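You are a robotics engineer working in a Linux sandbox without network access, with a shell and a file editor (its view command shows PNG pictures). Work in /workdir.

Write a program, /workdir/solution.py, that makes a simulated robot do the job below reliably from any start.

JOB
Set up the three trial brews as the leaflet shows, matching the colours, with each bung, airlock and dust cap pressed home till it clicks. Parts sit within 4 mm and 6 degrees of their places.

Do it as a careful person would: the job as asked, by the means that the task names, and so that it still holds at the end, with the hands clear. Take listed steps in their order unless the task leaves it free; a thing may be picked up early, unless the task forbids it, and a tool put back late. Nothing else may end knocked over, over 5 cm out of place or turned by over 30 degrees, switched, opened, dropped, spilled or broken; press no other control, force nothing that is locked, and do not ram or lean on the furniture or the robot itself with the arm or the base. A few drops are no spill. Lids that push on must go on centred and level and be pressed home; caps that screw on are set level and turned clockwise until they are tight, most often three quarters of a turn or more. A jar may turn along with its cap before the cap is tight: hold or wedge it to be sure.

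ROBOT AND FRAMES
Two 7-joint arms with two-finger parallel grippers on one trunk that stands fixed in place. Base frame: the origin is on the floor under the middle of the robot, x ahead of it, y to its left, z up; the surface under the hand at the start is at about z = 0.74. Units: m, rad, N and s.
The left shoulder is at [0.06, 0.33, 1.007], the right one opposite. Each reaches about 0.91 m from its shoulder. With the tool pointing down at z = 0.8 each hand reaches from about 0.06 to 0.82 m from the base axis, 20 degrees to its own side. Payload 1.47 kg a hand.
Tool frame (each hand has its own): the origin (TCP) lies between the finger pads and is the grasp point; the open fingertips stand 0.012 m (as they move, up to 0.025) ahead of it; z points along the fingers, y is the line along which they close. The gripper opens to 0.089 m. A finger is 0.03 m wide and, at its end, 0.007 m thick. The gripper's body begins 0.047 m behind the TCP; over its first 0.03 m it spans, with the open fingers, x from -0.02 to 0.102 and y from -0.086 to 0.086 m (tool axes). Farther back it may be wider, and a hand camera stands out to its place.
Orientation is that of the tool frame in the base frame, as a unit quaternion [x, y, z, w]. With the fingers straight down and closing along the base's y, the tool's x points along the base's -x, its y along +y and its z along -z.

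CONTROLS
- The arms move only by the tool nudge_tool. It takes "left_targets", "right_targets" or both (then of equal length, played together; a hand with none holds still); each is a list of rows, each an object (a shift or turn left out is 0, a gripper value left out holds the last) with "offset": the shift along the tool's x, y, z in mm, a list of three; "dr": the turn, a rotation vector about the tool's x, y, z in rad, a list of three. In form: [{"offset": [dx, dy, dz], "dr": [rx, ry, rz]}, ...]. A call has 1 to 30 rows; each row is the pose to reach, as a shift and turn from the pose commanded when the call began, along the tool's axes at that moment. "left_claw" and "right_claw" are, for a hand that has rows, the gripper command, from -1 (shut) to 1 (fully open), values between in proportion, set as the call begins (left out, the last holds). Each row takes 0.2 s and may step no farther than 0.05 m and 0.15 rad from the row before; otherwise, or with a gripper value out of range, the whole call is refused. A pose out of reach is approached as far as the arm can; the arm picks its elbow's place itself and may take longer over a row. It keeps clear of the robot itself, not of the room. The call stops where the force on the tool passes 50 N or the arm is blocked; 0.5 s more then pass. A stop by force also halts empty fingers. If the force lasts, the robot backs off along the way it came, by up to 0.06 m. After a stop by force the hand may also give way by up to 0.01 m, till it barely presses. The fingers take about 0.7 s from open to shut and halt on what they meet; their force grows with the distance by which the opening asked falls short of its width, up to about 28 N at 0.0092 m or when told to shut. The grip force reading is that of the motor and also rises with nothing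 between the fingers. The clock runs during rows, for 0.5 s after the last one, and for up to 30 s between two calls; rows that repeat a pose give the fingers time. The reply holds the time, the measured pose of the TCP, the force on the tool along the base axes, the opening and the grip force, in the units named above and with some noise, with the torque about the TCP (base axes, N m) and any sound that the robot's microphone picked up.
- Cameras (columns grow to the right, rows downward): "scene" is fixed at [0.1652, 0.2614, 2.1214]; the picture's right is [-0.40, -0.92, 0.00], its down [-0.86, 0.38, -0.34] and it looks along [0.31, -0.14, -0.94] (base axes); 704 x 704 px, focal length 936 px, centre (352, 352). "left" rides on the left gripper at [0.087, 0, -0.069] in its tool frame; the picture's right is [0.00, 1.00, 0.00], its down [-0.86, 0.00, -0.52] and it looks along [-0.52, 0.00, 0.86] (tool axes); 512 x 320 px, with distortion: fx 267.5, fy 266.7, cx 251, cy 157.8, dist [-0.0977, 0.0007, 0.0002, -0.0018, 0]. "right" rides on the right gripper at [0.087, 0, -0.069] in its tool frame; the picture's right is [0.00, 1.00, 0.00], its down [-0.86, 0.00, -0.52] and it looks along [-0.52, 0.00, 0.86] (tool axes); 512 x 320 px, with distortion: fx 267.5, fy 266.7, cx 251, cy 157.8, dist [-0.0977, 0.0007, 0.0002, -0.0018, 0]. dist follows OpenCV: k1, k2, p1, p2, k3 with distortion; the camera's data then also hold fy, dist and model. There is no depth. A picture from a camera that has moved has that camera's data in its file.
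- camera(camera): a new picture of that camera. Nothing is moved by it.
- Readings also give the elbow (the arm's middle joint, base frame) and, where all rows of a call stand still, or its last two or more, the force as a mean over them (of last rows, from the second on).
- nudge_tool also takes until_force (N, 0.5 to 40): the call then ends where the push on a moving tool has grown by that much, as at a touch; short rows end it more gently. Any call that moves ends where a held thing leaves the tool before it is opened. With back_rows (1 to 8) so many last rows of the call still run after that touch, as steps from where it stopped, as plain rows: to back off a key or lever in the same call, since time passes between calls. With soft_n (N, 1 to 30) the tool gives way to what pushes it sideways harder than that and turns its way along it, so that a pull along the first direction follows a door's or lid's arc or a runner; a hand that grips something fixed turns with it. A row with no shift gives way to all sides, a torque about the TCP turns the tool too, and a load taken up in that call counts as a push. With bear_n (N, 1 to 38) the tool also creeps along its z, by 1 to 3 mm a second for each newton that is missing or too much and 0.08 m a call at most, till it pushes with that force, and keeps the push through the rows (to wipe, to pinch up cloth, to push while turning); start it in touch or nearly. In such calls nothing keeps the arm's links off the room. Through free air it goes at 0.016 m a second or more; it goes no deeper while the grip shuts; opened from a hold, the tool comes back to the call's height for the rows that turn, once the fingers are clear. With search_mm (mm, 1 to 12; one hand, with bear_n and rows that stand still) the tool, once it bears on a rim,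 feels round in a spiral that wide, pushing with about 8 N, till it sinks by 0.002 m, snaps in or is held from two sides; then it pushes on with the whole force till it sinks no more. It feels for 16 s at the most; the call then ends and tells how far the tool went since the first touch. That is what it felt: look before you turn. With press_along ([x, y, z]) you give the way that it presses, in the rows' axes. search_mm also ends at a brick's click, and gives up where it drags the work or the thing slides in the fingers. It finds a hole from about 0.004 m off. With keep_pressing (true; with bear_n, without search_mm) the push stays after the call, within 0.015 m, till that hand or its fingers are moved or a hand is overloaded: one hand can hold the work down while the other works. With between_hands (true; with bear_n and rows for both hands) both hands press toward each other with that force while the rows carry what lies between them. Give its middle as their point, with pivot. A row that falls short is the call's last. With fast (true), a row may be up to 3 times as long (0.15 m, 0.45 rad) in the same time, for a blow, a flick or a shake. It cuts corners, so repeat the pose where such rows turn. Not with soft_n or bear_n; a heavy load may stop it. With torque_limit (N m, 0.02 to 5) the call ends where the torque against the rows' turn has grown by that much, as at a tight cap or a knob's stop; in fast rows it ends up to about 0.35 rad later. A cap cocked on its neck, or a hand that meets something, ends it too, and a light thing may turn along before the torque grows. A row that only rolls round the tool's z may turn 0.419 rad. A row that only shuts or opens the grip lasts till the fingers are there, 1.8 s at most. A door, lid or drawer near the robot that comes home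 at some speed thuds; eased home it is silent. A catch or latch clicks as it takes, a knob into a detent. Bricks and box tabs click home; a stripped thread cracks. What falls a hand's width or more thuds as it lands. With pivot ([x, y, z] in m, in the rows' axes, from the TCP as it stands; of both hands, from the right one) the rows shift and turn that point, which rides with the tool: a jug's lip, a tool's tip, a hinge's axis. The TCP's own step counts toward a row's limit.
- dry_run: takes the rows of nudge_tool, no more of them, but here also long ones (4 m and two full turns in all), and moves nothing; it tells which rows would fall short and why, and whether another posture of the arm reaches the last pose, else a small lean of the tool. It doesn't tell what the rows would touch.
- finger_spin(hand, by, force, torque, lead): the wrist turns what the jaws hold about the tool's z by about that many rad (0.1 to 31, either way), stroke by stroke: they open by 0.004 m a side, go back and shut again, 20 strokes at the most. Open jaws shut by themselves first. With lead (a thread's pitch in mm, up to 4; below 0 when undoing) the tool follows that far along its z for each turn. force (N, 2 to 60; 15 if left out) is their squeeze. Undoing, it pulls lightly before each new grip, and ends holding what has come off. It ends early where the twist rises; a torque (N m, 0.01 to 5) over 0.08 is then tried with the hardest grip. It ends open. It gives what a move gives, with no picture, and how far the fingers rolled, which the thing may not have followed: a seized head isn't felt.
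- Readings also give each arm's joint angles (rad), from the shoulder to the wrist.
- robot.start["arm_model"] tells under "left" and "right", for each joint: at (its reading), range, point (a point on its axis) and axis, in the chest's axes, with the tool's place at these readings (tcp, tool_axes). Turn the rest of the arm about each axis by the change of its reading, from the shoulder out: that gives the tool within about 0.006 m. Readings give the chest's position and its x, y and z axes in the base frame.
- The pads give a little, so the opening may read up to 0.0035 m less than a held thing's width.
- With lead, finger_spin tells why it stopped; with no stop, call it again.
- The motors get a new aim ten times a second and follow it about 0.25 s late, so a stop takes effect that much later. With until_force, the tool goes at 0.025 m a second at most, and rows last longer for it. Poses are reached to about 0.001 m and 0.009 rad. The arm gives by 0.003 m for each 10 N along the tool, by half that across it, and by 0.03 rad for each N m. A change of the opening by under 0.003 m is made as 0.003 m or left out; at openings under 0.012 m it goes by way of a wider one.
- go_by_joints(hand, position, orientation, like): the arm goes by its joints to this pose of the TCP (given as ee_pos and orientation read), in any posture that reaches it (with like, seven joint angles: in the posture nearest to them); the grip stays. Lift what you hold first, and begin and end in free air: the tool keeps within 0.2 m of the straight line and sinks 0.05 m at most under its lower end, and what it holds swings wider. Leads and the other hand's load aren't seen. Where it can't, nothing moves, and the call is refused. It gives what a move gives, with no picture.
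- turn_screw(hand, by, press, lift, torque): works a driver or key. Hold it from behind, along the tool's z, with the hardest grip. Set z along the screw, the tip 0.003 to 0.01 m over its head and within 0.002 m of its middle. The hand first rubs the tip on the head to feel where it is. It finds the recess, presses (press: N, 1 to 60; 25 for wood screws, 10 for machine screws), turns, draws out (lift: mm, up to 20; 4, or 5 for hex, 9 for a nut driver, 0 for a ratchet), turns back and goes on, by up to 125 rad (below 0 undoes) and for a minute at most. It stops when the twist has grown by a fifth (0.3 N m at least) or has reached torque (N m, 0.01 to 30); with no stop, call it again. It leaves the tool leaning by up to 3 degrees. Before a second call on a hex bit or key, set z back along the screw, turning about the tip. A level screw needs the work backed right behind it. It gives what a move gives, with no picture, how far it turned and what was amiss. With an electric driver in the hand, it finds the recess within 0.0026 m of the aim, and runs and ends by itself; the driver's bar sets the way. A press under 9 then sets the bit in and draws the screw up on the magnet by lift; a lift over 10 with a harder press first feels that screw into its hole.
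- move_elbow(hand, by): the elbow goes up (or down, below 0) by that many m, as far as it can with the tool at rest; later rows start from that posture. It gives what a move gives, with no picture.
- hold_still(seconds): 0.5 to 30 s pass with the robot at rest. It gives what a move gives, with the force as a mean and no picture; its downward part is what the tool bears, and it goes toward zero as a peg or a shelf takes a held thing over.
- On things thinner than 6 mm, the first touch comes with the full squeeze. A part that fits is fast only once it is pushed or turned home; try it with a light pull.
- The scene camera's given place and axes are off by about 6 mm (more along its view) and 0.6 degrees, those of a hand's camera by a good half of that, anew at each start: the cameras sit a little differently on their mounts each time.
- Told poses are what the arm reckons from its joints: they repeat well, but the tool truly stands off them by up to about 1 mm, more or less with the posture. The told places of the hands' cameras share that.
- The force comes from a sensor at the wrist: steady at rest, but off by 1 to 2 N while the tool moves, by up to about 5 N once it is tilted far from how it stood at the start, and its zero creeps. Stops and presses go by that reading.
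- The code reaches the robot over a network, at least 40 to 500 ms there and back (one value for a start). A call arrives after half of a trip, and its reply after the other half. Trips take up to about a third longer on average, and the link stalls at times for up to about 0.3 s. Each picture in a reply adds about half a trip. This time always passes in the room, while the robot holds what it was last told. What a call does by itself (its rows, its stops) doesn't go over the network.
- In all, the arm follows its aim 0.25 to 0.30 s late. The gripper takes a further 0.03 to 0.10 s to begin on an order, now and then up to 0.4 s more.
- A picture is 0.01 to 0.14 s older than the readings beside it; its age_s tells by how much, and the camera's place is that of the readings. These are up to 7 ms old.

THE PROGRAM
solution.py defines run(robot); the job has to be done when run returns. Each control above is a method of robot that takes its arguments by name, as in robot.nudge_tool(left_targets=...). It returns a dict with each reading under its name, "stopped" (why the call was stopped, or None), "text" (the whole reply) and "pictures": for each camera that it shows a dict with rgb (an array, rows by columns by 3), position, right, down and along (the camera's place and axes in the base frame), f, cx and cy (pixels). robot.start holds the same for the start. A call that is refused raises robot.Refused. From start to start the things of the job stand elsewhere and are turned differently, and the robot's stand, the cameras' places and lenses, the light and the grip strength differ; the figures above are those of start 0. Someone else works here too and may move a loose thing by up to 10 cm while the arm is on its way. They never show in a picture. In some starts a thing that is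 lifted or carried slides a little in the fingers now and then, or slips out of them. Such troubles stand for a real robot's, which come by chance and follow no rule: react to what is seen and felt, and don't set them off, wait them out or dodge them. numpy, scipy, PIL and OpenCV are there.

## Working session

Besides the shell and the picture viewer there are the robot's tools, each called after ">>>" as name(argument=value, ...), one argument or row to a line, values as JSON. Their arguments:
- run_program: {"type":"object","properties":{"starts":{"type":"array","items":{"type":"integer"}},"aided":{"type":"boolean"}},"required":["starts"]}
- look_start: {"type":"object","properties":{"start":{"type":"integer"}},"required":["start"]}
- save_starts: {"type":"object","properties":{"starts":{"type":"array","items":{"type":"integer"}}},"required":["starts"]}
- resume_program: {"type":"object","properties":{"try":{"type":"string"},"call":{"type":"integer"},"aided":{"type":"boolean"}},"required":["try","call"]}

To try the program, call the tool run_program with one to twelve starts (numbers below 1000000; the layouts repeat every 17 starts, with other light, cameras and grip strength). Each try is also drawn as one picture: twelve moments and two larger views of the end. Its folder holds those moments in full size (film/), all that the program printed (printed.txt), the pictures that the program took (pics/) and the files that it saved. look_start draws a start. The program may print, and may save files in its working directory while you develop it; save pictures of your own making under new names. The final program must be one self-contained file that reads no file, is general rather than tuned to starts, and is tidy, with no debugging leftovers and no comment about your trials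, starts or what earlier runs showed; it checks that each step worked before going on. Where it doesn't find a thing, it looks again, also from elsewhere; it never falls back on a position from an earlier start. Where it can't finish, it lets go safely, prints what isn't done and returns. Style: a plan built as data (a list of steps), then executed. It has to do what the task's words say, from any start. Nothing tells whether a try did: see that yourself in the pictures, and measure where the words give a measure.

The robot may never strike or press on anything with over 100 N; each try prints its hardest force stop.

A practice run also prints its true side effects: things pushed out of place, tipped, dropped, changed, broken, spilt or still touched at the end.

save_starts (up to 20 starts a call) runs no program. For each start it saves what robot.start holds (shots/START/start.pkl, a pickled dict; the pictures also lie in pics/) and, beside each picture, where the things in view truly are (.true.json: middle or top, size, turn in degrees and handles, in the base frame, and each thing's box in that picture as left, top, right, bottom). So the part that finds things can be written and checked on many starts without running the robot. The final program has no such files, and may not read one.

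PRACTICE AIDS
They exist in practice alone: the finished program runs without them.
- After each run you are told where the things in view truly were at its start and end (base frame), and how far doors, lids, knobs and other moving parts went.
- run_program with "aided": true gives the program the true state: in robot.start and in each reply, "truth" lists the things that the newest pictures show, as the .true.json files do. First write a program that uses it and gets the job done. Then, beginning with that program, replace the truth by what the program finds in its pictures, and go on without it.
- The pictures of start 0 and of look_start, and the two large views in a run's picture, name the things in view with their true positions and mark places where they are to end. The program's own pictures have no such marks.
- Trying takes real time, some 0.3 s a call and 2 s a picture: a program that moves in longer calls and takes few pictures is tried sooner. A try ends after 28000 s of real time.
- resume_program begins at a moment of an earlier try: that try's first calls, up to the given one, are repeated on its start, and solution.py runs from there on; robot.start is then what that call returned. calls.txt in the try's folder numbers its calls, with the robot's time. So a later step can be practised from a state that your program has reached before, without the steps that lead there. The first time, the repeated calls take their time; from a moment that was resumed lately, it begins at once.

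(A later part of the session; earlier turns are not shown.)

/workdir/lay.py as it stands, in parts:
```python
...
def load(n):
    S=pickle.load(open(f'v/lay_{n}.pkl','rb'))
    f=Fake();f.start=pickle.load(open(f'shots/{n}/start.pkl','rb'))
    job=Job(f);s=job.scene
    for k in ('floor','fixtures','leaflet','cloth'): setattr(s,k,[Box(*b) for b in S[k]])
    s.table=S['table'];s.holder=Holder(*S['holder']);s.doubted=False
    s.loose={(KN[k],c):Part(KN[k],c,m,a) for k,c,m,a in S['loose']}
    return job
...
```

```bash
cd /workdir && python3 - <<'E'
import cv2,numpy as np,json
ns=[112,116,120,127,134,141,146,150,167,172,176,183,189,195,199,209]
ims=[]
for n in ns:
    p=f'runs/066_start234/pics/{n:03d}_left.png'
    im=cv2.resize(cv2.imread(p),(384,240)); cv2.putText(im,str(n),(4,20),0,0.7,(255,255,255),2); ims.append(im)
    j=json.load(open(p[:-4]+'.json')); print(n,np.round(j['position'],3),np.round(j['along'],2))
cv2.imwrite('v/b.png',np.vstack([np.hstack(ims[i:i+4]) for i in range(0,16,4)]))
E
grep -n "def " solution.py | sed -n 1,200p | tr '\n' ' ' | cut -c1-9000
```

```text
112 [0.701 0.451 1.16 ] [-0.22 -0.38 -0.9 ]
116 [0.69  0.271 0.973] [-0.67 -0.39 -0.63]
120 [0.628 0.026 0.956] [-0.67  0.39 -0.63]
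127 [0.392 0.11  0.956] [ 0.39  0.67 -0.63]
134 [0.544 0.13  0.923] [ 0.06  0.46 -0.89]
141 [0.546 0.13  0.94 ] [ 0.05  0.46 -0.89]
146 [0.573 0.239 0.988] [-0.18 -0.67 -0.72]
150 [0.583 0.278 0.988] [-0.18 -0.67 -0.72]
167 [ 0.47  -0.101  1.016] [-0.28 -0.16 -0.95]
172 [ 0.311 -0.193  1.026] [ 0.45  0.26 -0.86]
176 [ 0.539 -0.228  1.038] [-0.    0.11 -0.99]
183 [ 0.43  -0.276  1.012] [ 0.    0.02 -1.  ]
189 [ 0.431 -0.277  1.053] [ 0.    0.02 -1.  ]
195 [0.692 0.107 1.068] [-0.02  0.02 -1.  ]
199 [0.531 0.06  1.103] [-0.02  0.02 -1.  ]
209 [0.781 0.377 1.036] [-0.51 -0.   -0.86]
37:def norm(v): 41:def unit(v): 46:def turn(vector): 51:def turn_of(matrix): 56:def angle_between(a, b): 60:def heading(azimuth): 65:def pose(rotation=np.eye(3), position=(0, 0, 0)): 72:def level(spots, height=0.0): 78:def shifted(frame, by): 82:def apply(frame, points): 89:def blend(start, end, share): 95:def grid(*ranges): 100:def circle(count): 104:def ramp(values, zero, one): 108:def frame_along(axis): 116:def leaning(azimuth, lean, side=1): 149:    def height(self): 153:    def radius(self): 157:    def size(self): 196:def stacked(lower, upper): 200:    def joined(name): 212:def distance_to(cylinders, along, across): 230:    def standing(cls, kind, colour, foot, axis=UP): 234:    def foot(self): 238:    def top(self): 242:    def frame(self): 246:    def lean(self): 250:    def lowest(self): 255:    def highest(self): 260:    def shade(self): 264:    def moved(self, frame): 267:    def balls(self): 274:    def hull(self): 279:    def bounds(self): 283:    def distance(self, points): 287:    def __str__(self): 297:    def between(cls, low, high, frame=np.eye(4)): 301:    def bounds(self): 305:    def distance(self, points): 315:    def bounds(self): 318:    def distance(self, points): 327:    def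 well(self, colour): 331:    def dot(self, colour): 334:    def content(self, shape, colour): 337:    def box(self): 341:def clearance(things, points, radii=0.0, enough=0.06): 364:    def __init__(self, model, chest): 382:    def _key(tools): 385:    def forward(self, postures): 398:    def follow(self, goals, postures, rounds=14, pull=0.0): 417:    def strain(self, postures): 427:    def solve(self, goals, tries=3): 450:    def __init__(self, picture, tool): 461:    def told(picture): 465:    def correction(self): 468:    def sight(self, pixels): 475:    def pixels(self, points): 488:def sample(image, pixels): 498:def fingertip(gap): 503:def finger_boxes(gap): 516:    def __init__(self, camera, picture, tool, gap): 522:    def settle(self): 534:    def paint(self): 562:    def map(self, name): 565:    def project(self, points): 568:    def rays(self, pixels): 572:def meeting(frame_one, one, frame_two, two): 591:    def of(cls, view): 599:    def shared(self, other): 614:    def __init__(self, cameras): 618:    def add(self, view): 627:    def solve(self): 653:def table_colour(views): 655:    def tint(colours): 666:def tune(views): 686:def displaced(part, freedom, amounts): 691:def outline_distance(eyes, rays, feet, axes, cylinders): 712:def window(view, point, radius): 721:def drawn(view, part, cylinders): 729:def likeness(views, part): 741:def outline_edges(view, part, search): 769:def fit_outline(views, part, freedom=LOOSE, search=0.005): 791:def edges_of(view, part): 814:def edge_profiles(views, part, freedom, steps): 827:def edge_support(views, part): 833:def fit_edges(views, part, freedom, stickiness=0.006): 853:def fit_in_hand(view, held): 882:def seen_at(views, name, points): 889:def showing(views, point, most=6): 895:def votes(views, name, points, least=1): 901:def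 peaks(values, width, count, least): 907:def border(length, width): 913:def find_sheet(views, name, size, face, spots): 915:    def contrast(tried, band): 928:def find_flat(views, name, sizes, height, within, count): 939:def find_table(views): 950:def find_leaflet(views): 957:def find_boards(views, table): 971:def find_cloth(views, table, known): 988:def masked(view, parts): 998:def unblocked(view, part, others): 1004:def align_holder(views, holder, filled, steep=0.45): 1024:def find_holder(views, table, known, filled): 1026:    def scores(spots): 1061:def sightings(views, shade, cells, taken, count): 1078:def resting(kind): 1091:def guesses(views, kind, colour, point, fixtures, floor=FLOOR, count=4): 1121:def neck_shown(views, bottle): 1127:def credibility(views, part): 1132:def faced(views, cap): 1144:def settled(views, part): 1158:def overlap(one, other): 1163:def alike(one, other, within=0.008): 1167:def candidates(views, kind, colour, points, fixtures): 1184:def find_parts(views, kinds, colour, points, fixtures): 1189:    def worth(choice): 1209:def hand_balls(millimetres): 1217:def hand_room(things, tools, gap, enough, tips_only=False): 1228:    def __init__(self, robot, readings, hand): 1239:    def tool(self): 1243:    def posture(self): 1247:    def gap(self): 1251:    def force(self): 1254:    def read(self, name): 1257:    def call(self, control, **arguments): 1271:    def nudge(self, rows, **options): 1274:    def jaws(self, gap): 1277:    def line(self, goal, step=0.02, **options): 1285:    def move(self, goal, within=0.001, step=0.02): 1294:    def rise(self, by): 1297:    def view(self): 1301:    def look(self): 1309:    def links(self, postures): 1319:    def body(self, posture): 1326:    def room(self, postures, things): 1335:    def waypoints(self, start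, goal): 1347:    def route(self, goal, things, margin): 1352:        def leans(tools): 1355:        def passable(start, end): 1378:    def swing(self, goal): 1390:    def travel(self, goal, things): 1406:    def __init__(self, arms): 1419:    def filled(self): 1422:    def brew(self, colour): 1426:    def seat(self, kind, colour): 1430:    def parts(self, without=None): 1435:    def furniture(self): 1438:    def missing(self): 1442:    def later(self, kind): 1449:    def take_in(self, views): 1470:    def search(self, views, spare=1): 1483:    def of(self, views, part): 1488:    def review(self, views, wanted): 1509:    def fit_brew(self, views, brew): 1518:    def follow(self, views, kind, colour): 1533:    def free_spots(self, count): 1577:def contact(tools, grip): 1588:def holds(kind): 1611:def presses(degrees, gap): 1618:def rate(arm, tools, ways, costs, groups, width, opening, things, floor, close): 1625:    def judge(test, kept=len(tools)): 1632:    def penalty(room, ample): 1635:    def reachable(alive): 1641:    def along_way(alive): 1654:def fingertips(tools, gap): 1658:def reaches(arm, frames, options, things, floor, close, openings=OPENINGS, shunned=()): 1684:def best_of_families(found, count=2): 1692:def viewpoints(arm, points, things, blockers, like=None): 1753:    def __init__(self, robot): 1765:    def other(self, arm): 1768:    def nearer(self, point): 1771:    def things(self, arm, without=None): 1776:    def park(self, arm): 1780:    def send(self, arm, posture): 1784:    def survey(self): 1810:    def inspect(self, arm, part, count, points=None, like=None): 1827:    def look_past(self, arm): 1838:    def watch(self, arm, views, kind, colour): 1850:    def examine(self, arm, kind, colour): 1867:    def lose(self, kind, colour): 1875:    def beneath(self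, colour): 1878:    def puts(self, arm, options, goals, close, carried=None): 1883:    def choose(self, part, viewer, rests=None): 1897:    def resting_frames(self, kind, leans): 1904:    def detour(self, part, viewer): 1909:    def prepare(self, kind, colour, bearable): 1934:    def take(self, part, views, reach): 1964:    def let_go(self, reach): 1969:    def replan(self, arm, goals, close): 1977:    def set_aside(self, arm, goals): 1986:    def shift(self, kind, colour): 1994:    def make_room(self, part): 2001:    def draw_out(self, part): 2011:        def clear_stroke(reach): 2030:    def urgent(self, part): 2041:    def place(self, kind, colour): 2058:    def aim(self, reach, kind, colour, attempt): 2074:    def insert(self, arm, kind, colour): 2092:    def set_in(self, arm, seat, seated, hops): 2112:    def probe(self, arm, seated, kind): 
```

View /workdir/v/b.png

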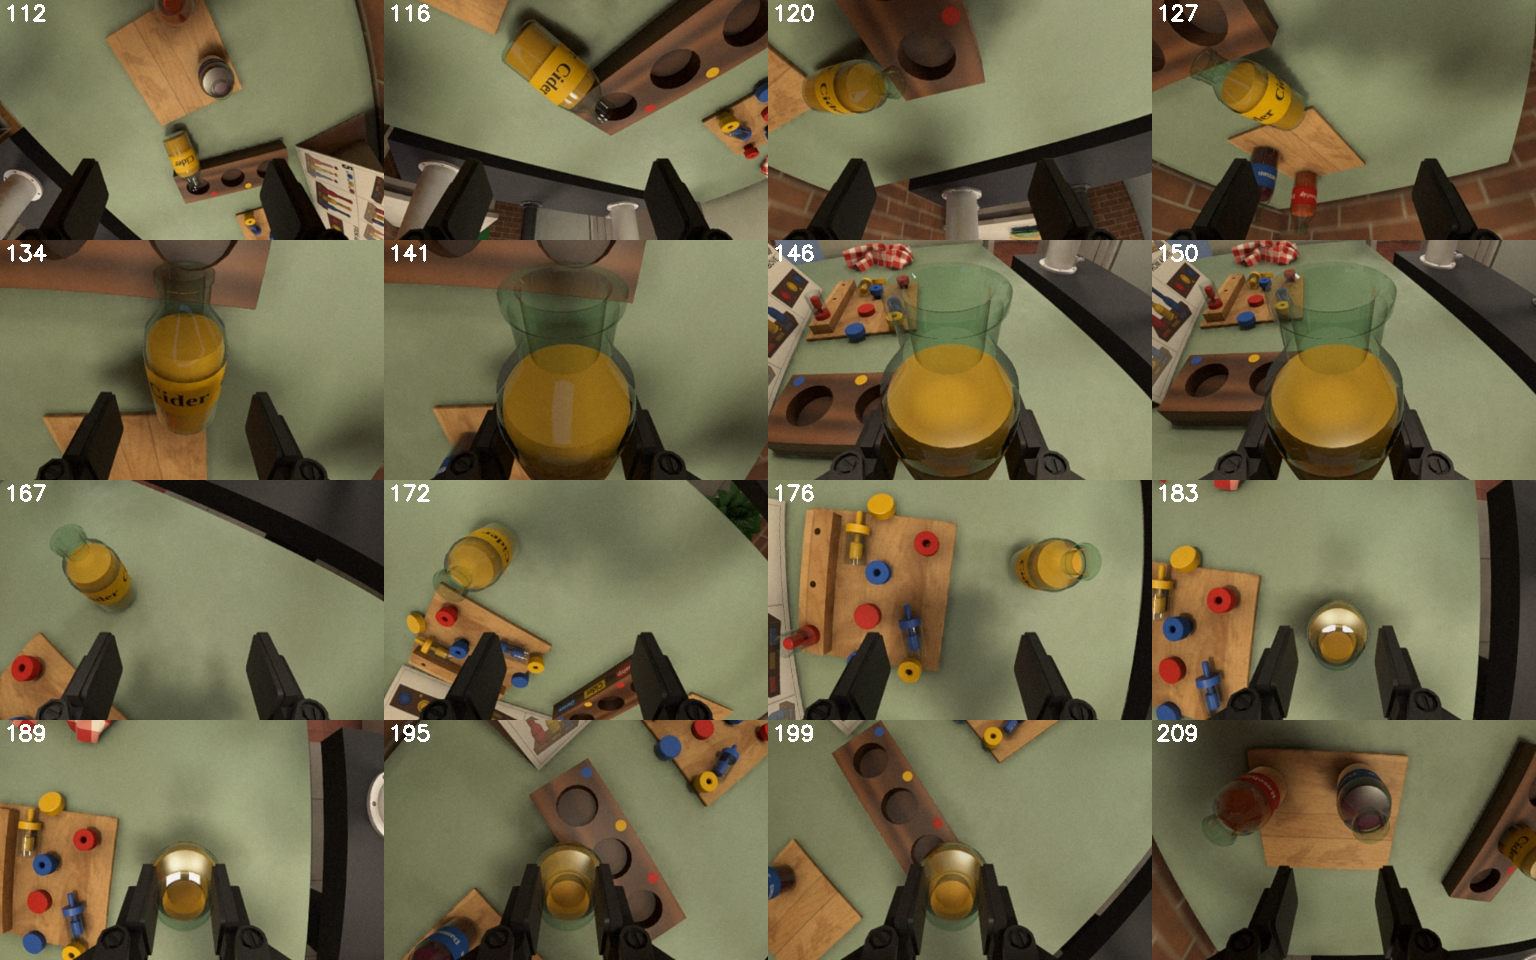

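```bash
cd /workdir && cmp solution.py final_F.py && cat > solution.py <<'E'
import numpy as np
def run(robot):
    s = robot.start
    print(s.get("text", "")[:1500])
    for k in ("left_ee_pos", "left_orientation", "left_force", "left_joint angles", "left_elbow", "stopped"):
        print(k, s.get(k))
    for cam in ("scene", "left"):
        r = robot.camera(camera=cam)
        for t in r.get("truth", []) or []:
            print(cam, t)
E
sed -n 1205,1402p final_F.py
```

```text
                 (0, 0, -0.17, 0.048), (0, 0, -0.21, 0.048), (0, 0, -0.25, 0.048), (0, 0, -0.28, 0.05))


@lru_cache
def hand_balls(millimetres):
    """Balls (x, y, z, radius) that cover the hand at an opening, in the tool frame."""
    boxes = finger_boxes(millimetres / 1000) + list(GRIPPER_BOXES)
    covers = [(0.009, 0.0), (0.014, 0.001), (0.02, 0.003), (0.03, 0.004)] * 2 + [(0.03, 0.008)] * 3
    return np.vstack([grid(*(np.linspace(a, b, 2 + int((b - a) / spacing)) for a, b in zip(*box)), [radius])
                      for box, (spacing, radius) in zip(boxes, covers)] + [GRIPPER_BALLS])


def hand_room(things, tools, gap, enough, tips_only=False):
    """How far the hand stays from some things at each of many poses."""
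    balls = hand_balls(round(1000 * gap))
    balls = balls[balls[:, 3] == 0] if tips_only else balls
    return np.concatenate([clearance(things, apply(tools[i:i + 200], balls[:, :3]), balls[:, 3], enough)
                           for i in range(0, len(tools), 200)] + [[]])


class Arm:
    """One arm with its gripper and camera."""

    def __init__(self, robot, readings, hand):
        self.robot, self.readings, self.hand = robot, readings, hand
        chest = pose(np.array(readings["chest axes"]).T, readings["chest position"])
        self.kinematics = Kinematics(readings["arm_model"][hand], chest)
        self.picture = readings["pictures"][hand]
        self.camera = Camera(self.picture, self.tool)
        self.parked = self.kinematics.solve(pose(leaning(0.0, 0.0), self.kinematics.shoulder + (0.22, 0, 0.12))[None])[0][0]
        self.held = None            # the part in the jaws, in the tool frame
        self.clicks = 0

    @property
    def tool(self):
        return pose(Rotation.from_quat(self.read("orientation")).as_matrix(), self.read("ee_pos"))

    @property
    def posture(self):
        return np.array(self.read("joint angles"))

    @property
    def gap(self):
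        return min(max(self.read("finger_gap"), 0.0), WIDE_OPEN)

    @property
    def force(self):
        return np.array(self.read("force"))

    def read(self, name):
        return self.readings[f"{self.hand}_{name}"]

    def call(self, control, **arguments):
        """Runs a control and takes up its readings. Returns why it was stopped, if it was."""
        try:
            reply = getattr(self.robot, control)(**arguments)
        except self.robot.Refused as refusal:
            raise NoWay(f"a move was refused ({refusal})") from refusal
        self.readings.update(reply)
        self.clicks += (reply.get("heard") or "").count("snap")
        stopped = reply.get("stopped") or ""
        if self.held and ("left the tool" in stopped or self.gap < 0.004):
            lost, self.held = self.held, None
            raise Slip(f"the {lost} slipped out of the fingers")
        return "" if "left the tool" in stopped else stopped

    def nudge(self, rows, **options):
        return self.call("nudge_tool", **{f"{self.hand}_targets": rows}, **options)

    def jaws(self, gap):
        self.nudge([{"offset": [0, 0, 0]}], **{f"{self.hand}_claw": float(np.clip(2 * gap / WIDE_OPEN - 1, -1, 1))})

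    def line(self, goal, step=0.02, **options):
        """Goes straight towards a pose. Returns why it was stopped, if it was."""
        change = np.linalg.inv(self.tool) @ goal
        shift, swing = change[:3, 3], turn_of(change[:3, :3])
        count = int(np.clip(np.ceil(max(norm(shift) / step, norm(swing) / 0.1)), 1, 30))
        return self.nudge([{"offset": (1000 * share * shift).tolist(), "dr": (share * swing).tolist()}
                           for share in np.arange(1, count + 1) / count], **options)

    def move(self, goal, within=0.001, step=0.02):
        """Goes straight to a pose through free air."""
        for _ in range(3):
            stopped = self.line(goal, step)
            if stopped:
                raise Trouble(f"the hand was stopped ({stopped})")
            if norm(self.tool[:3, 3] - goal[:3, 3]) < within:
                return

    def rise(self, by):
        self.move(shifted(self.tool, by), within=0.01, step=0.03)

    def view(self):
        """The latest picture."""
        return View(self.camera, self.picture, self.tool, self.gap)

    def look(self):
        self.call("hold_still", seconds=0.5)
        self.call("camera", camera=self.hand)
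        self.picture = self.readings["pictures"][self.hand]
        view = self.view()
        view.paint()
        return view

    def links(self, postures):
        """Tool poses, and balls that cover the arm from the elbow to the wrist. The two arms are mirror images."""
        tools, points, axes = self.kinematics.forward(postures)
        elbow, wrist = points[:, 3], points[:, 5]
        outward, back, across = np.swapaxes(axes[:, 3:6], 0, 1) * np.sign(self.kinematics.shoulder[1])
        balls = ((elbow, 0.085), (elbow + 0.075 * outward, 0.062), (wrist + 0.265 * back + 0.07 * outward, 0.06),
                 (wrist + 0.265 * back, 0.06), (wrist + 0.18 * back, 0.065), (wrist + 0.1 * back + 0.03 * across, 0.065),
                 (wrist - 0.05 * across, 0.068), (wrist + 0.05 * across, 0.068))
        return tools, np.stack([middle for middle, _ in balls], 1), np.array([radius for _, radius in balls])

    def body(self, posture):
        """The whole arm as something to keep clear of."""
        tools, middles, radii = self.links(posture)
        upper = np.linspace(self.kinematics.shoulder, middles[0, 0], 4)
        hand = apply(tools[0], np.array([[0, 0, -0.02], [0.03, 0, -0.1], [0, 0, -0.19], [0, 0, -0.27]]))
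        return Balls(np.vstack([middles[0], upper, hand]), np.r_[radii, [0.09] * 4, 0.09, 0.1, 0.07, 0.07])

    def room(self, postures, things):
        """Tool poses, and how far the arm, the hand and what it holds stay from some things."""
        tools, middles, radii = self.links(postures)
        rooms = [clearance(things, middles, radii), hand_room(things, tools, self.gap, 0.06)]
        if self.held:
            middles, radii = self.held.balls()
            rooms.append(clearance(things, apply(tools, middles), radii))
        return tools, np.min(rooms, 0)

    def waypoints(self, start, goal):
        """Postures through which a way between two postures may lead."""
        ends, random = self.kinematics.forward([start, goal])[0], np.random.default_rng(round(self.readings["clock"]))
        tools, seeds = [], []
        for share, rise, back in itertools.product((0, 0.25, 0.5, 0.75, 1), (0.05, 0.13, 0.24), (0, 0.25)):
            tool = blend(*ends, share)
            towards = (self.kinematics.shoulder - tool[:3, 3]) * (1, 1, 0)
            tools.append(shifted(tool, rise * UP + back * (towards + random.normal(0, 0.05, 3))))
            seeds.append(start + share * (goal - start))
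        postures, reached = self.kinematics.follow(np.array(tools), seeds)
        return np.vstack([postures[reached], self.parked])

    def route(self, goal, things, margin):
        """Postures that lead to a goal clear of some things, with an open bottle kept about upright; none if there is no way."""
        nodes = np.vstack([self.posture, goal, self.waypoints(self.posture, goal)])
        ends, rooms = self.room(nodes[:2], things)

        def leans(tools):
            return angle_between(tools[:, :3, :3] @ self.held.axis, UP) if self.held and self.held.kind.liquid else np.zeros(1)

        def passable(start, end):
            tools, room = self.room(np.linspace(start, end, 4 + int(np.abs(end - start).max() / 0.05)), things)
            away = norm(tools[:, None, :3, 3] - ends[:, :3, 3])
            needed = np.minimum((np.minimum(rooms - 0.002, 0.7 * rooms) + 0.25 * away).min(1), margin)
            return np.all(room >= needed) and leans(tools).max() <= leans(ends).max() + 0.4

        lengths, checked = cdist(nodes, nodes) + 0.3, set()
        for _ in range(150):
            distances, onward = dijkstra(lengths, indices=1, return_predecessors=True)
            if np.isinf(distances[0]):
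                break
            path = [0]
            while path[-1] != 1:
                path.append(onward[path[-1]])
            for i, j in zip(path, path[1:]):
                if (i, j) not in checked and not passable(nodes[i], nodes[j]):
                    lengths[i, j] = lengths[j, i] = np.inf
                    break
                checked.add((i, j))
            else:
                return list(nodes[path[1:]])
        return []

    def swing(self, goal):
        """Goes by the joints to a posture, in short legs: for a long one the robot may choose a posture and a way of its own."""
        for posture in np.linspace(self.posture, goal, 2 + int(np.abs(goal - self.posture).max() / LEG))[1:]:
            tool = self.kinematics.forward(posture)[0][0]
            try:
                stopped = self.call("go_by_joints", hand=self.hand, position=tool[:3, 3].tolist(), like=posture.tolist(),
                                    orientation=Rotation.from_matrix(tool[:3, :3]).as_quat().tolist())
            except NoWay:
                stopped = self.line(tool)
            if stopped:
                raise Trouble(f"the arm was stopped ({stopped})")

    def travel(self, goal, things):
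        if norm((self.kinematics.forward(goal)[0][0] - self.tool).ravel()) > 0.015:
            route = self.route(goal, things, AMPLE_MARGIN) or self.route(goal, things, TIGHT_MARGIN)
            if not route:
                raise NoWay("there is no clear way for the arm")
            for posture in route:
                self.swing(posture)


# ----------------------------------------------------------------------------------------------
# What is known of the table
# ----------------------------------------------------------------------------------------------
MAST = Box.between((-0.18, -0.03, 0), (-0.12, 0.03, 2.5))           # on the robot's stand, between its arms
```

>>> resume_program(
  try="066_start234",
  call=127,
  aided=true,
)

```text
start 234: the program ran to its end; ended at 192 s after 2 calls; force stops 0; side effects: brew yellow is still touched; picture: runs/067_start234/film.png
truly, at the start (base frame, m): bottle holder middle [0.625, 0.091, 0.76], turned -12.0 degrees; trial bottle middle [0.698, 0.479, 0.817], turned -67.0 degrees; trial bottle middle [0.552, 0.201, 0.788], turned 170.0 degrees; trial bottle middle [0.7, 0.349, 0.817], turned 32.0 degrees; bored bung middle [0.573, -0.271, 0.764], turned -98.0 degrees; airlock middle [0.741, -0.149, 0.788], turned -98.0 degrees; dust cap middle [0.661, -0.173, 0.756], turned -121.0 degrees; bored bung middle [0.6, -0.099, 0.764], turned -155.0 degrees; airlock middle [0.668, -0.281, 0.765], turned -59.0 degrees; dust cap middle [0.638, -0.326, 0.753], turned -21.0 degrees; bored bung middle [0.638, -0.234, 0.764], turned -9.0 degrees; airlock middle [0.598, -0.155, 0.765], turned -41.0 degrees; dust cap middle [0.678, -0.102, 0.756], turned 30.0 degrees; airlock board middle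 [0.657, -0.21, 0.756], turned -98.0 degrees; gingham napkin middle [0.626, -0.518, 0.761], its own corners [[0.591, -0.467, 0.74], [0.537, -0.539, 0.74], [0.736, -0.616, 0.74], [0.697, -0.449, 0.74]], 32% lying open; trial brew leaflet middle [0.895, -0.139, 0.873], turned -90.0 degrees
truly, at the end (base frame, m): bottle holder middle [0.625, 0.091, 0.76], turned -12.0 degrees; trial bottle middle [0.698, 0.479, 0.817], turned -67.0 degrees; trial bottle middle [0.626, 0.09, 0.896], turned 153.0 degrees; trial bottle middle [0.7, 0.349, 0.817], turned 32.0 degrees; bored bung middle [0.573, -0.271, 0.764], turned -98.0 degrees; airlock middle [0.741, -0.149, 0.788], turned -98.0 degrees; dust cap middle [0.661, -0.173, 0.756], turned -121.0 degrees; bored bung middle [0.6, -0.099, 0.764], turned -155.0 degrees; airlock middle [0.668, -0.281, 0.765], turned -59.0 degrees; dust cap middle [0.638, -0.326, 0.753], turned -21.0 degrees; bored bung middle [0.638, -0.234, 0.764], turned -9.0 degrees; airlock middle [0.598, -0.155, 0.765], turned -41.0 degrees; dust cap middle [0.678, -0.102, 0.756], turned 30.0 degrees; bottle board middle [0.645, 0.394, 0.745], turned -93.0 degrees; airlock board middle [0.657, -0.21, 0.756], turned -98.0 degrees; trial brew leaflet middle [0.895, -0.139, 0.873], turned -90.0 degrees
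0.74, 0.772]}
scene {'name': 'trial brew leaflet', 'centre': [0.895, -0.139, 0.873], 'size': [0.42, 0.193, 0.265], 'yaw': -90.0, 'tilt': 0, 'foot_top_z': [0.74, 1.005]}
left {'name': 'bottle holder', 'centre': [0.625, 0.091, 0.76], 'size': [0.28, 0.1, 0.04], 'yaw': -12.0, 'tilt': 0, 'foot_top_z': [0.74, 0.78]}
left {'name': 'trial bottle', 'centre': [0.698, 0.479, 0.817], 'size': [0.058, 0.058, 0.135], 'yaw': -67.0, 'tilt': 0, 'foot_top_z': [0.75, 0.885]}
left {'name': 'trial bottle', 'centre': [0.625, 0.09, 0.896], 'size': [0.058, 0.058, 0.135], 'yaw': 153.0, 'tilt': 0, 'foot_top_z': [0.828, 0.964]}
left {'name': 'trial bottle', 'centre': [0.7, 0.349, 0.817], 'size': [0.058, 0.058, 0.135], 'yaw': 32.0, 'tilt': 0, 'foot_top_z': [0.75, 0.885]}
left {'name': 'bored bung', 'centre': [0.573, -0.271, 0.764], 'size': [0.031, 0.029, 0.028], 'yaw': -98.0, 'tilt': 0, 'foot_top_z': [0.75, 0.778]}
left {'name': 'airlock', 'centre': [0.741, -0.149, 0.788], 'size': [0.03, 0.03, 0.072], 'yaw': -98.0, 'tilt': 0, 'foot_top_z': [0.752, 0.824]}
left {'name': 'dust cap', 'centre': [0.661, -0.173, 0.756], 'size': [0.036, 0.036, 0.013], 'yaw': -121.0, 'tilt': 0, 'foot_top_z': [0.75, 0.763]}
left {'name': 'bored bung', 'centre': [0.6, -0.099, 0.764], 'size': [0.031, 0.029, 0.028], 'yaw': -155.0, 'tilt': 0, 'foot_top_z': [0.75, 0.778]}
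left {'name': 'airlock', 'centre': [0.668, -0.281, 0.765], 'size': [0.03, 0.03, 0.072], 'yaw': -59.0, 'tilt': 90, 'foot_top_z': [0.75, 0.78]}
left {'name': 'dust cap', 'centre': [0.638, -0.326, 0.753], 'size': [0.036, 0.036, 0.013], 'yaw': -21.0, 'tilt': 25, 'foot_top_z': [0.738, 0.769]}
left {'name': 'bored bung', 'centre': [0.638, -0.234, 0.764], 'size': [0.031, 0.029, 0.028], 'yaw': -9.0, 'tilt': 0, 'foot_top_z': [0.75, 0.778]}
left {'name': 'airlock', 'centre': [0.598, -0.155, 0.765], 'size': [0.03, 0.03, 0.072], 'yaw': -41.0, 'tilt': 90, 'foot_top_z': [0.75, 0.78]}
left {'name': 'dust cap', 'centre': [0.678, -0.102, 0.756], 'size': [0.036, 0.036, 0.013], 'yaw': 30.0, 'tilt': 0, 'foot_top_z': [0.75, 0.763]}
left {'name': 'bottle board', 'centre': [0.645, 0.394, 0.745], 'size': [0.22, 0.2, 0.01], 'yaw': -93.0, 'tilt': 0, 'foot_top_z': [0.74, 0.75]}
left {'name': 'airlock board', 'centre': [0.657, -0.21, 0.756], 'size': [0.22, 0.22, 0.032], 'yaw': -98.0, 'tilt': 0, 'foot_top_z': [0.74, 0.772]}
left {'name': 'trial brew leaflet', 'centre': [0.895, -0.139, 0.873], 'size': [0.42, 0.193, 0.265], 'yaw': -90.0, 'tilt': 0, 'foot_top_z': [0.74, 1.005]}
```

```bash
cd /workdir && cp solution.py probe_look.py && cp final_F.py solution.py && cmp solution.py final_F.py && echo restored && sed -n 1925,2160p final_F.py
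```

```text
restored
            viewer = carry.pick.arm if carry.pick else self.nearer(part.middle)
            views = self.inspect(viewer, part, 3)
            self.scene.review(views, part)
            now = self.scene.loose.get((kind, colour))
            viewer = viewer if now and norm(now.middle - part.middle) < 0.02 else None
        raise Trouble(f"the {colour} {kind.name} is not seen clearly")

    # -- Taking and setting down

    def take(self, part, views, reach):
        """Comes down just over a part, sees that it is still there, and lifts it."""
        arm = reach.arm
        arm.jaws(reach.opening)
        self.send(arm, reach.posture)
        tips = apply(reach.tool, grid((-0.016, 0.016), (-reach.opening / 2, reach.opening / 2), [fingertip(reach.opening)]))
        share = np.clip((part.highest + 0.006 - tips[:, 2].min()) / reach.way[2], 0.3, 1)
        arm.move(shifted(reach.tool, share * reach.way))
        last = self.scene.of([arm.look()], part)
        now = fit_edges(self.scene.of(views, part) + last, part, 0.05 * UNTURNED)
        if last and credibility(last, now) < ABSENT:
            arm.move(shifted(reach.tool, reach.way), within=0.01)
            raise Trouble(f"the {part} is no longer where it was")
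        goal = shifted(reach.tool, now.middle - part.middle)
        arm.move(shifted(goal, share * reach.way))
        arm.line(goal, step=0.01, until_force=TOUCH_FORCE)
        arrived = norm(arm.tool[:3, 3] - goal[:3, 3]) < 0.004
        inside = now.moved(np.linalg.inv(arm.tool))
        if arrived:
            arm.jaws(0)
        if not arrived or not -0.007 < arm.gap - reach.hold.width < 0.004:
            self.missed += list(fingertips(goal, reach.hold.width))
            self.let_go(reach)
            raise Trouble(f"the fingers missed the {part}")
        axis = unit(inside.axis * (1, 0, 1)) if abs(inside.axis[1]) < 0.7 else unit(inside.axis * (0, 1, 0))
        arm.held = replace(inside, middle=inside.middle * (1, 0, 1), axis=axis)
        del self.scene.loose[part.kind, part.colour]
        arm.rise(HOVER * UP)
        self.look_past(arm)

    def let_go(self, reach):
        reach.arm.held = None
        reach.arm.jaws(reach.opening)
        reach.arm.rise(reach.way)

    def replan(self, arm, goals, close):
        """The best way to set down what an arm holds, as it truly lies in the fingers."""
        hold = Hold(np.linalg.inv(arm.held.frame), arm.gap + (0.005 if arm.held.kind == BUNG else 0.001), FOR_ALL, 0, ())
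        found = self.puts(arm, [hold], goals, close) or self.puts(arm, [hold], shifted(goals, 0.004 * UP), close)
        if not found:
            raise Trouble(f"there is no way to set down the {arm.held}")
        return found[0]

    def set_aside(self, arm, goals):
        """Lays what an arm holds on a free spot of the table."""
        reach = self.replan(arm, goals, [])
        self.send(arm, reach.posture)
        arm.line(shifted(reach.tool, -(LAID_FROM + 0.008) * UP), until_force=TOUCH_FORCE)
        part = arm.held.moved(arm.tool)
        self.scene.loose[part.kind, part.colour] = part
        self.let_go(reach)

    def shift(self, kind, colour):
        """Moves a part to a free spot. Tells whether there was a way."""
        part, views, carry = self.prepare(kind, colour, bearable=0)
        if carry.pick:
            self.take(part, views, carry.pick)
            self.set_aside(carry.pick.arm, carry.rests)
        return carry.pick is not None

    def make_room(self, part):
        """Moves the nearest neighbour of a part out of its way, or else the part itself."""
        for other in sorted(self.scene.loose.values(), key=lambda other: norm(other.middle - part.middle))[1:4]:
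            if norm(other.middle - part.middle) < 0.15 and self.shift(other.kind, other.colour):
                return
        self.draw_out(part)

    def draw_out(self, part):
        """Rolls or drags a low part a little towards the open and the robot, with the fingertips on top of it."""
        around, ways = self.scene.furniture() + self.scene.parts(without=part), heading(circle(24))
        middles, radii = part.balls()
        way = ways[np.argmax(clearance(around, middles + 0.5 * STROKE * ways[:, None], radii, 0.03)
                             + 0.03 * ways @ unit(self.nearer(part.middle).kinematics.shoulder - part.middle)
                             - 0.015 * np.abs(ways @ part.axis) + self.random.normal(0, 0.003, len(ways)))]
        widest = middles[radii == radii.max()].mean(0)
        frames = pose(position=(*(widest - 0.2 * part.kind.radius * way)[:2], part.highest)) @ SPINS

        def clear_stroke(reach):
            ends = shifted(reach.tool, STROKE * np.array([way / 2, way]))
            postures, reached = reach.arm.kinematics.follow(ends, [reach.posture] * 2)
            return reached.all() and reach.arm.room(postures, self.things(reach.arm, without=part))[1].min() > 0.005

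        gap = PRESSING_GAP if part.kind == BOTTLE else DRAWING_GAP
        for arm in self.arms:
            arm.jaws(gap)
        found = list(filter(clear_stroke, self.reach_top(part, frames, presses(75, gap), 0.0)))
        if not found or part.highest > TABLE + 0.07:
            raise Trouble(f"there is no way to take the {part}")
        reach, arm = found[0], found[0].arm
        self.send(arm, reach.posture)
        if arm.line(shifted(reach.tool, -0.012 * UP), step=0.004, until_force=TOUCH_FORCE):
            arm.line(shifted(arm.tool, -0.002 * UP))
            arm.line(shifted(arm.tool, STROKE * way - 0.001 * UP), step=0.005, until_force=STROKE_FORCE)
            self.scene.loose[part.kind, part.colour] = part.moved(pose(position=0.5 * STROKE * way))
        arm.rise(reach.way)

    def urgent(self, part):
        """Whether a part beyond the holder can't go straight to its seat in its turn, and is as easy to move now as then."""
        later = copy.copy(self)
        later.scene = self.scene.later(part.kind)
        if part.middle[0] < self.scene.holder.frame[0, 3] or later.choose(part, None).cost < EASY:
            return False
        rests = self.resting_frames(part.kind, part.kind.rests)
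        return self.choose(part, None, rests).cost < later.choose(part, None, rests).cost + 1

    # -- Seating a part

    def place(self, kind, colour):
        """Takes a part to its seat, by way of the table if it can't be gripped as it lies."""
        for detours in range(5):
            part, views, carry = self.prepare(kind, colour, bearable=BEARABLE + 3 * detours)
            seat = self.scene.seat(kind, colour)
            if norm((part.foot - seat.foot) * (1, 1, 0.4)) < 0.005 and part.lean < 0.15:
                del self.scene.loose[kind, colour]
                return
            if not carry.pick:
                self.make_room(part)
                continue
            self.take(part, views, carry.pick)
            if carry.rests is None:
                return self.insert(carry.pick.arm, kind, colour)
            self.set_aside(carry.pick.arm, carry.rests)
        raise Trouble(f"there is no way to bring the {colour} {kind.name} to its place")

    def aim(self, reach, kind, colour, attempt):
        """Looks at a seat, in turn from near the start of a reach and from all round.

        Gives the part as it is to sit, and the tool's pose for that."""
        arm, holder, like = reach.arm, self.scene.holder, None if attempt % 2 else shifted(reach.tool, reach.way)
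        if kind == BOTTLE:
            mark, points = holder.dot(colour), np.array([holder.dot(own).top + 0.003 * UP for own in COLOURS + (colour, colour)])
        else:
            mark = self.scene.brew(colour)
            points = mark.hull()[mark.hull()[:, 2] > HOLDER_TOP + 0.03]
        _, below = self.watch(arm, self.inspect(arm, mark, 3 if attempt else 2, points, like), kind, colour)
        seat = Part.standing(kind, colour, below.top - kind.sinks * below.axis, below.axis) if below else self.scene.seat(kind, colour)
        held = arm.held.moved(reach.tool)
        swing = turn(unit(np.cross(held.axis, seat.axis)) * angle_between(held.axis, seat.axis))
        return seat, pose(swing @ reach.tool[:3, :3], seat.foot + swing @ (reach.tool[:3, 3] - held.foot))

    def insert(self, arm, kind, colour):
        """Sets what an arm holds into its seat, and pushes it home if it clicks there."""
        for attempt in range(3):
            reach = self.replan(arm, self.scene.seat(kind, colour).frame @ SPINS, self.beneath(colour))
            seat, seated = self.aim(reach, kind, colour, attempt)
            if norm(seated[:3, 3] - reach.tool[:3, 3]) > 0.015 or norm(turn_of(seated[:3, :3].T @ reach.tool[:3, :3])) > 0.15:
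                continue
            self.send(arm, reach.posture)
            try:
                stays = self.set_in(arm, seat, seated, (HOPS if attempt else HOPS[:7]) * (2 if kind == BOTTLE else 1))
            except Slip as slip:
                print(f"At its seat, {slip}")
                stays = True
            if stays:
                self.scene.placed[colour].append(kind)
                return self.let_go(reach)
        raise Trouble(f"the {colour} {kind.name} would not go in")

    def set_in(self, arm, seat, seated, hops):
        """Lowers a part into its seat and pushes. Tells whether it is to stay there.

        One that doesn't go in is lifted off again, unless the weight shows that its bottle comes along."""
        kind, unloaded = seat.kind, arm.force
        if self.enter(arm, seated, kind, hops):
            if kind == BOTTLE or self.push(arm, seated, HELD_FORCE):
                self.home.add((kind, seat.colour))
                return True
            self.look_past(arm)
            if arm.held.moved(arm.tool).foot[2] < seat.foot[2] + kind.sinks - 0.003:
                return True
        lowest = arm.tool
        arm.move(shifted(lowest, 0.015 * UP), within=0.003)
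        if arm.force[2] < unloaded[2] - BOTTLE_WEIGHT / 2:
            arm.line(lowest, step=0.004, until_force=PROBE_FORCE)
            return True
        arm.move(shifted(seated, HOVER * UP), within=0.01)
        return False

    def probe(self, arm, seated, kind):
        """Lowers a part gently towards its seat. Gives how deep it has gone in."""
        arm.move(shifted(seated, (kind.sinks + 0.005) * UP), within=0.0007)
        arm.line(shifted(seated, -0.006 * UP), step=0.003, until_force=PROBE_FORCE)
        return kind.sinks - (arm.tool[2, 3] - seated[2, 3])

    def enter(self, arm, seated, kind, hops):
        """Tries places close to a seat till a part goes in and doesn't land on the rim. Tells whether it did."""
        depths, enough = [], 0.0025 if kind == BUNG else 0.5 * kind.sinks
        for hop in hops:
            depths.append(self.probe(arm, shifted(seated, hop), kind))
            if depths[-1] > max(depths[:-1], default=-np.inf) - 0.001 and max(depths[-1], depths[-1] - min(depths)) > enough:
                return depths[-1] < kind.sinks + 0.0045
            arm.line(shifted(arm.tool, (max(depths[-1], 0) + 0.005) * UP))
            if max(depths) - min(depths) > enough:
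                return self.probe(arm, shifted(seated, hops[np.argmax(depths)]), kind) > max(depths) - 0.001
        return False

    def push(self, arm, seated, force):
        """Pushes down bit by bit till there is a click, and eases off again. Tells whether there was one."""
        clicks, start, unloaded, sent = arm.clicks, arm.tool, arm.force, np.zeros(3)
        for _ in range(16):
            load, now = arm.force - unloaded, arm.tool[:3, 3]
            if arm.clicks > clicks or load[2] > force or now[2] < seated[2, 3] - 0.007:
                break
            step = (0.6 * (start[:3, 3] - now) + 0.0003 * load) * (1, 1, 0) - 0.004 * UP
            stopped = arm.line(pose(blend(arm.tool, start, 0.6)[:3, :3], now + step))
            sent = arm.tool[:3, 3] - start[:3, 3] if stopped else sent + step
            if stopped:
                break
        arm.line(shifted(arm.tool, 0.85 * (arm.tool[:3, 3] - start[:3, 3] - sent)))
        return arm.clicks > clicks

    def reach_top(self, part, frames, options, spare):
        """The ways for either hand to reach the top of a part or a brew, the best first."""
        found = [reach for arm in self.arms
                 for reach in reaches(arm, frames, options, self.things(arm, without=part), self.scene.floor, [],
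                                      openings=((spare, 0.0),))]
        if not found:
            raise Trouble(f"there is no way to reach the {part}")
        return sorted(found, key=lambda reach: reach.cost)

    def straighten(self, part):
        """Grips the uppermost part of a brew as it leans, rights it over its well, and pushes it down."""
        key, azimuth = (part.kind, part.colour), np.arctan2(part.axis[1], part.axis[0])
        seat, swing = self.scene.seat(*key), turn(min(part.lean, 0.5) * heading(azimuth + np.pi / 2))
        proud = max(part.middle[2] - seat.middle[2], 0)
        leant = pose(swing, part.middle - swing @ (seat.middle + proud * UP))
        frames = leant @ level([(*seat.foot[:2], azimuth + side * np.pi / 2) for side in (-1, 1)], seat.foot[2] + proud)
```

```bash
cd /workdir && head -c 2500 runs/067_start234/printed.txt; ls runs/067_start234/pics | tail; sed -n 1195,1206p final_F.py; sed -n 1575,1682p final_F.py
```

```text
clock: 191.2
left_ee_pos: [0.6273, 0.0955, 0.8876]
left_orientation: [-0.481, 0.629, -0.372, -0.484]
left_force: [-0.4, 0.4, -3.7]
left_ft_torque: [-0.08, -0.02, 0.07]
left_finger_gap: 0.0573
left_grip_force: 27.5
left_joint angles: [-0.082, 0.869, 0.127, 1.398, 1.133, 1.546, -2.281]
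left_elbow: [0.317, 0.3439, 1.156]
right_ee_pos: [0.2807, -0.3301, 1.1268]
right_orientation: [1.0, -0.001, 0.0, 0.002]
right_force: [0.0, -0.2, 0.0]
right_ft_torque: [0.0, 0.01, -0.01]
right_finger_gap: 0.0888
right_grip_force: 0.1
right_joint angles: [0.096, -0.834, -0.047, 2.244, -0.038, 1.73, 0.059]
right_elbow: [-0.121, -0.3502, 1.2432]
chest position: [0.0001, -0.0001, 1.0068]
chest axes: [[1.0, 0.0, -0.0001], [0.0, 1.0, 0.0], [0.0001, 0.0, 1.0]]
left_ee_pos [0.6273, 0.0955, 0.8876]
left_orientation [-0.481, 0.629, -0.372, -0.484]
left_force [-0.4, 0.4, -3.7]
left_joint angles [-0.082, 0.869, 0.127, 1.398, 1.133, 1.546, -2.281]
left_elbow [0.317, 0.3439, 1.156]
stopped None
scene {'name': 'bottle holder', 'centre': [0.625, 0.091, 0.76], 'size': [0.28, 0.1, 0.04], 'yaw': -12.0, 'tilt': 0, 'foot_top_z': [0.74, 0.78]}
scene {'name': 'trial bottle', 'centre': [0.698, 0.479, 0.817], 'size': [0.058, 0.058, 0.135], 'yaw': -67.0, 'tilt': 0, 'foot_top_z': [0.75, 0.885]}
scene {'name': 'trial bottle', 'centre': [0.625, 0.09, 0.896], 'size': [0.058, 0.058, 0.135], 'yaw': 153.0, 'tilt': 0, 'foot_top_z': [0.828, 0.964]}
scene {'name': 'trial bottle', 'centre': [0.7, 0.349, 0.817], 'size': [0.058, 0.058, 0.135], 'yaw': 32.0, 'tilt': 0, 'foot_top_z': [0.75, 0.885]}
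scene {'name': 'bored bung', 'centre': [0.573, -0.271, 0.764], 'size': [0.031, 0.029, 0.028], 'yaw': -98.0, 'tilt': 0, 'foot_top_z': [0.75, 0.778]}
scene {'name': 'airlock', 'centre': [0.741, -0.149, 0.788], 'size': [0.03, 0.03, 0.072], 'yaw': -98.0, 'tilt': 0, 'foot_top_z': [0.752, 0.824]}
scene {'name': 'dust cap', 'centre': [0.661, -0.173, 0.756], 'size': [0.036, 0.036, 0.013], 'yaw': -121.0, 'tilt': 0, 'foot_top_z': [0.75, 0.763]}
scene {'name': 'bored bung', 'centre': [0.6, -0.099, 0.764], 'size': [0.031, 0.029, 0.028], 'yaw': -155.0, 'tilt': 0, 'foot_top_z': [0.75, 0.778]}
scene {'name': 'airlock', 'centre': [0.668, -0.281, 0.765], 'size': [0.03, 0.03, 0.072], 'yaw': -59.0, 'tilt': 90, 'foot_top_z': [0.75, 0.78]}
scene {'name': 'dust cap', 'centre': [0.638, -0.326, 0.753], 'size': [0.036, 0.036, 0.013], 'yaw': -21.0, 'tilt': 25, 'foot_top_z': [0.738, 0.769]}
scene {'name': 'bored bung', 'centre': [0.638, -0.234, 0.764]154_scene.json
154_scene.png
155_left.json
155_left.png

# ----------------------------------------------------------------------------------------------
# Moving an arm
# ----------------------------------------------------------------------------------------------
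WIDE_OPEN = 0.089
AMPLE_MARGIN, TIGHT_MARGIN = 0.04, 0.018                           # kept from things on the way
LEG = 0.42                                                         # the most that a joint turns in one call
GRIPPER_BOXES = (((-0.021, -0.05, -0.075), (0.021, 0.05, -0.043)), ((-0.038, -0.05, -0.15), (0.038, 0.05, -0.075)),
                 ((-0.058, -0.017, -0.114), (-0.03, 0.017, -0.078)))
GRIPPER_BALLS = ((0.093, 0, -0.079, 0.026), (0.07, 0, -0.096, 0.016), (0.05, 0, -0.11, 0.016), (0, -0.05, -0.165, 0.02),
                 (0, 0, -0.17, 0.048), (0, 0, -0.21, 0.048), (0, 0, -0.25, 0.048), (0, 0, -0.28, 0.05))



def contact(tools, grip):
    """For tool poses round a part's axis: how long a line the pads touch of a cylinder, and the height of its middle."""
    low, high, radius, _ = grip
    heights = np.arange(low + 0.0005, high, 0.001)
    points = apply(np.linalg.inv(tools), grid((-0.004, 0.004), [0], heights))
    depth = fingertip(2 * radius) - points[..., 2]
    touched = ((np.abs(points[..., 0]) < 0.016) & (depth > 0) & (depth < 0.034)).reshape(len(tools), 2, -1).all(1)
    return 0.001 * touched.sum(1), touched @ heights / np.maximum(touched.sum(1), 1)


@lru_cache
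def holds(kind):
    """The ways in which the jaws can hold a kind of part."""
    found, below = [], Part.standing(BELOW[kind], "", (kind.sinks - BELOW[kind].height) * UP)
    whole = Part.standing(kind, "", np.zeros(3))
    for grip, degrees, side, aside in itertools.product(kind.grips, range(0, 181, 15), (1, -1), np.arange(-0.012, 0.013, 0.004)):
        low, high, radius, use = grip
        axes = leaning(0.0, np.radians(degrees), side)
        tools = pose(axes, grid([aside], [0], np.arange(low - 0.02, high + 0.02, (high - low) / 12)) - axes[:, 2] * (fingertip(2 * radius) - 0.015))
        length, middle = contact(tools, grip)
        cost = (1.5 * (1 - np.minimum(length / min(high - low, 0.024), 1)) + 15 * np.abs(middle - (low + high) / 2)
                + 20 * abs(aside) + 0.5 * (degrees / 90) ** 2 + 0.2 * (side < 0))
        possible = (length > 0.0055) & (hand_room([whole], tools, 2 * radius + 0.008, 0.01) > TOUCHING)
        seats = possible & (hand_room([below], tools, 2 * radius, 0.01) > TOUCHING) & (degrees <= 90) & (use != FOR_SHIFTING)
        for chosen, own_use in ((seats, use), (possible & (use != FOR_UPRIGHT) & ~seats.any(), FOR_SHIFTING)):
            found += [Hold(tools[i], 2 * radius, own_use, cost[i], (low, degrees, side)) for i in np.flatnonzero(chosen)]
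    if kind.height < WIDE_OPEN - 0.01:
        for side, aside, depth in itertools.product((1, -1), (-0.008, 0, 0.008), (0.006, 0.011)):
            axes = np.array([[0, 0, 1], [side, 0, 0], [0, side, 0]])
            tool = pose(axes, whole.middle - axes @ (aside, 0, fingertip(kind.height) - depth))
            found.append(Hold(tool, kind.height, FOR_SHIFTING, 1.2 + 30 * abs(aside) - 30 * depth, ("ends", side)))
    return found


def presses(degrees, gap):
    """Tool poses with the fingertips on top of the origin, at leans up to some degrees."""
    leans = np.radians(np.arange(0, degrees + 1, 15))
    return [Hold(pose(axes, -axes @ (-0.016 * (lean > 0), 0, fingertip(gap))), gap,
                 FOR_ALL, 2 * lean + 0.3 * (lean > 0), (lean,)) for lean, axes in zip(leans, leaning(0.0, leans))]


def rate(arm, tools, ways, costs, groups, width, opening, things, floor, close):
    """Adds to the costs of tool poses, and gives the postures at the start of their ways.

    The hand keeps well clear of the things, and just clear of the floor and what is close to it on purpose.
    Costs turn infinite where a pose can't be reached, or where its group has better ones."""
    postures = np.zeros((len(tools), 7))

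    def judge(test, kept=len(tools)):
        order = np.lexsort((costs, groups))
        costs[order[np.arange(len(order)) - np.searchsorted(groups[order], groups[order]) >= kept]] = np.inf
        alive = np.flatnonzero(np.isfinite(costs))
        if len(alive):
            costs[alive] += test(alive)

    def penalty(room, ample):
        return np.where(room > TOUCHING, ramp(room, ample, TOUCHING) ** 2, np.inf)

    def reachable(alive):
        there, strain = arm.kinematics.solve(tools[alive], 2)
        postures[alive], reached = arm.kinematics.follow(shifted(tools[alive], ways[alive]), there, 6)
        room = np.minimum(*(clearance(things + floor, *arm.links(ends)[1:]) for ends in (there, postures[alive])))
        return np.where(reached, strain + arm.kinematics.strain(postures[alive]) / 2, np.inf) + penalty(room, 0.04)

    def along_way(alive):
        poses = [shifted(tools[alive], share * ways[alive]) for share in (0, 0.2, 0.5, 1)]
        return (2 * penalty(np.min([hand_room(things, at, opening, 0.012) for at in poses], 0), 0.012)
                + penalty(np.min([hand_room(floor + close, at, opening, 0.004) for at in poses], 0), 0.0035))

    judge(lambda alive: np.where((tools[alive, 2, 2] < 0.24) & (np.abs(tools[alive, 2, 1]) < 0.55), 2 * np.abs(tools[alive, 2, 1]), np.inf))
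    judge(lambda alive: penalty(hand_room(floor, tools[alive], width, 0.004, tips_only=True), 0.0035))
    judge(lambda alive: 0.5 * penalty(hand_room(things, tools[alive], opening, 0.008, tips_only=True), 0.008), kept=40)
    judge(along_way, kept=4)
    judge(reachable, kept=2)
    return postures


def fingertips(tools, gap):
    return apply(tools, grid([0], (-gap / 2, gap / 2), [fingertip(gap)]))


def reaches(arm, frames, options, things, floor, close, openings=OPENINGS, shunned=()):
    """The best way to reach each of some holds on a part that may be at any of some frames, the best first.

    The fingertips keep off the shunned places if they can."""
    best = {}
    for width, (spare, extra) in itertools.product({hold.width for hold in options}, openings):
        own = [hold for hold in options if hold.width == width]
        if min((reach.cost for reach in best.values()), default=np.inf) < extra + 0.5 and extra:
            continue
        tools = (frames @ np.array([hold.tool for hold in own])[:, None]).reshape(-1, 4, 4)
        across = tools[:, :3, 1]
        ways, opening = HOVER * unit(UP - across * across[:, 2:]), min(width + spare, WIDE_OPEN)
        families = np.unique([str(hold.family) for hold in own], return_inverse=True)[1]
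        groups = (families[:, None] * len(frames) + np.arange(len(frames))).ravel()
        costs = np.repeat([hold.cost + extra for hold in own], len(frames))
        for place in shunned:
            costs += 1.5 * ramp(norm(fingertips(tools, width) - place), 0.025, 0.005).sum(1)
        postures = rate(arm, tools, ways, costs, groups, width, opening, things, floor, close)
        costs += 0.1 * norm(postures - arm.posture)
        for i in np.flatnonzero(np.isfinite(costs)):
            hold = own[i // len(frames)]
            if hold not in best or costs[i] < best[hold].cost:
                best[hold] = Reach(arm, tools[i], ways[i], postures[i], opening, costs[i], hold)
    return sorted(best.values(), key=lambda reach: reach.cost)
```

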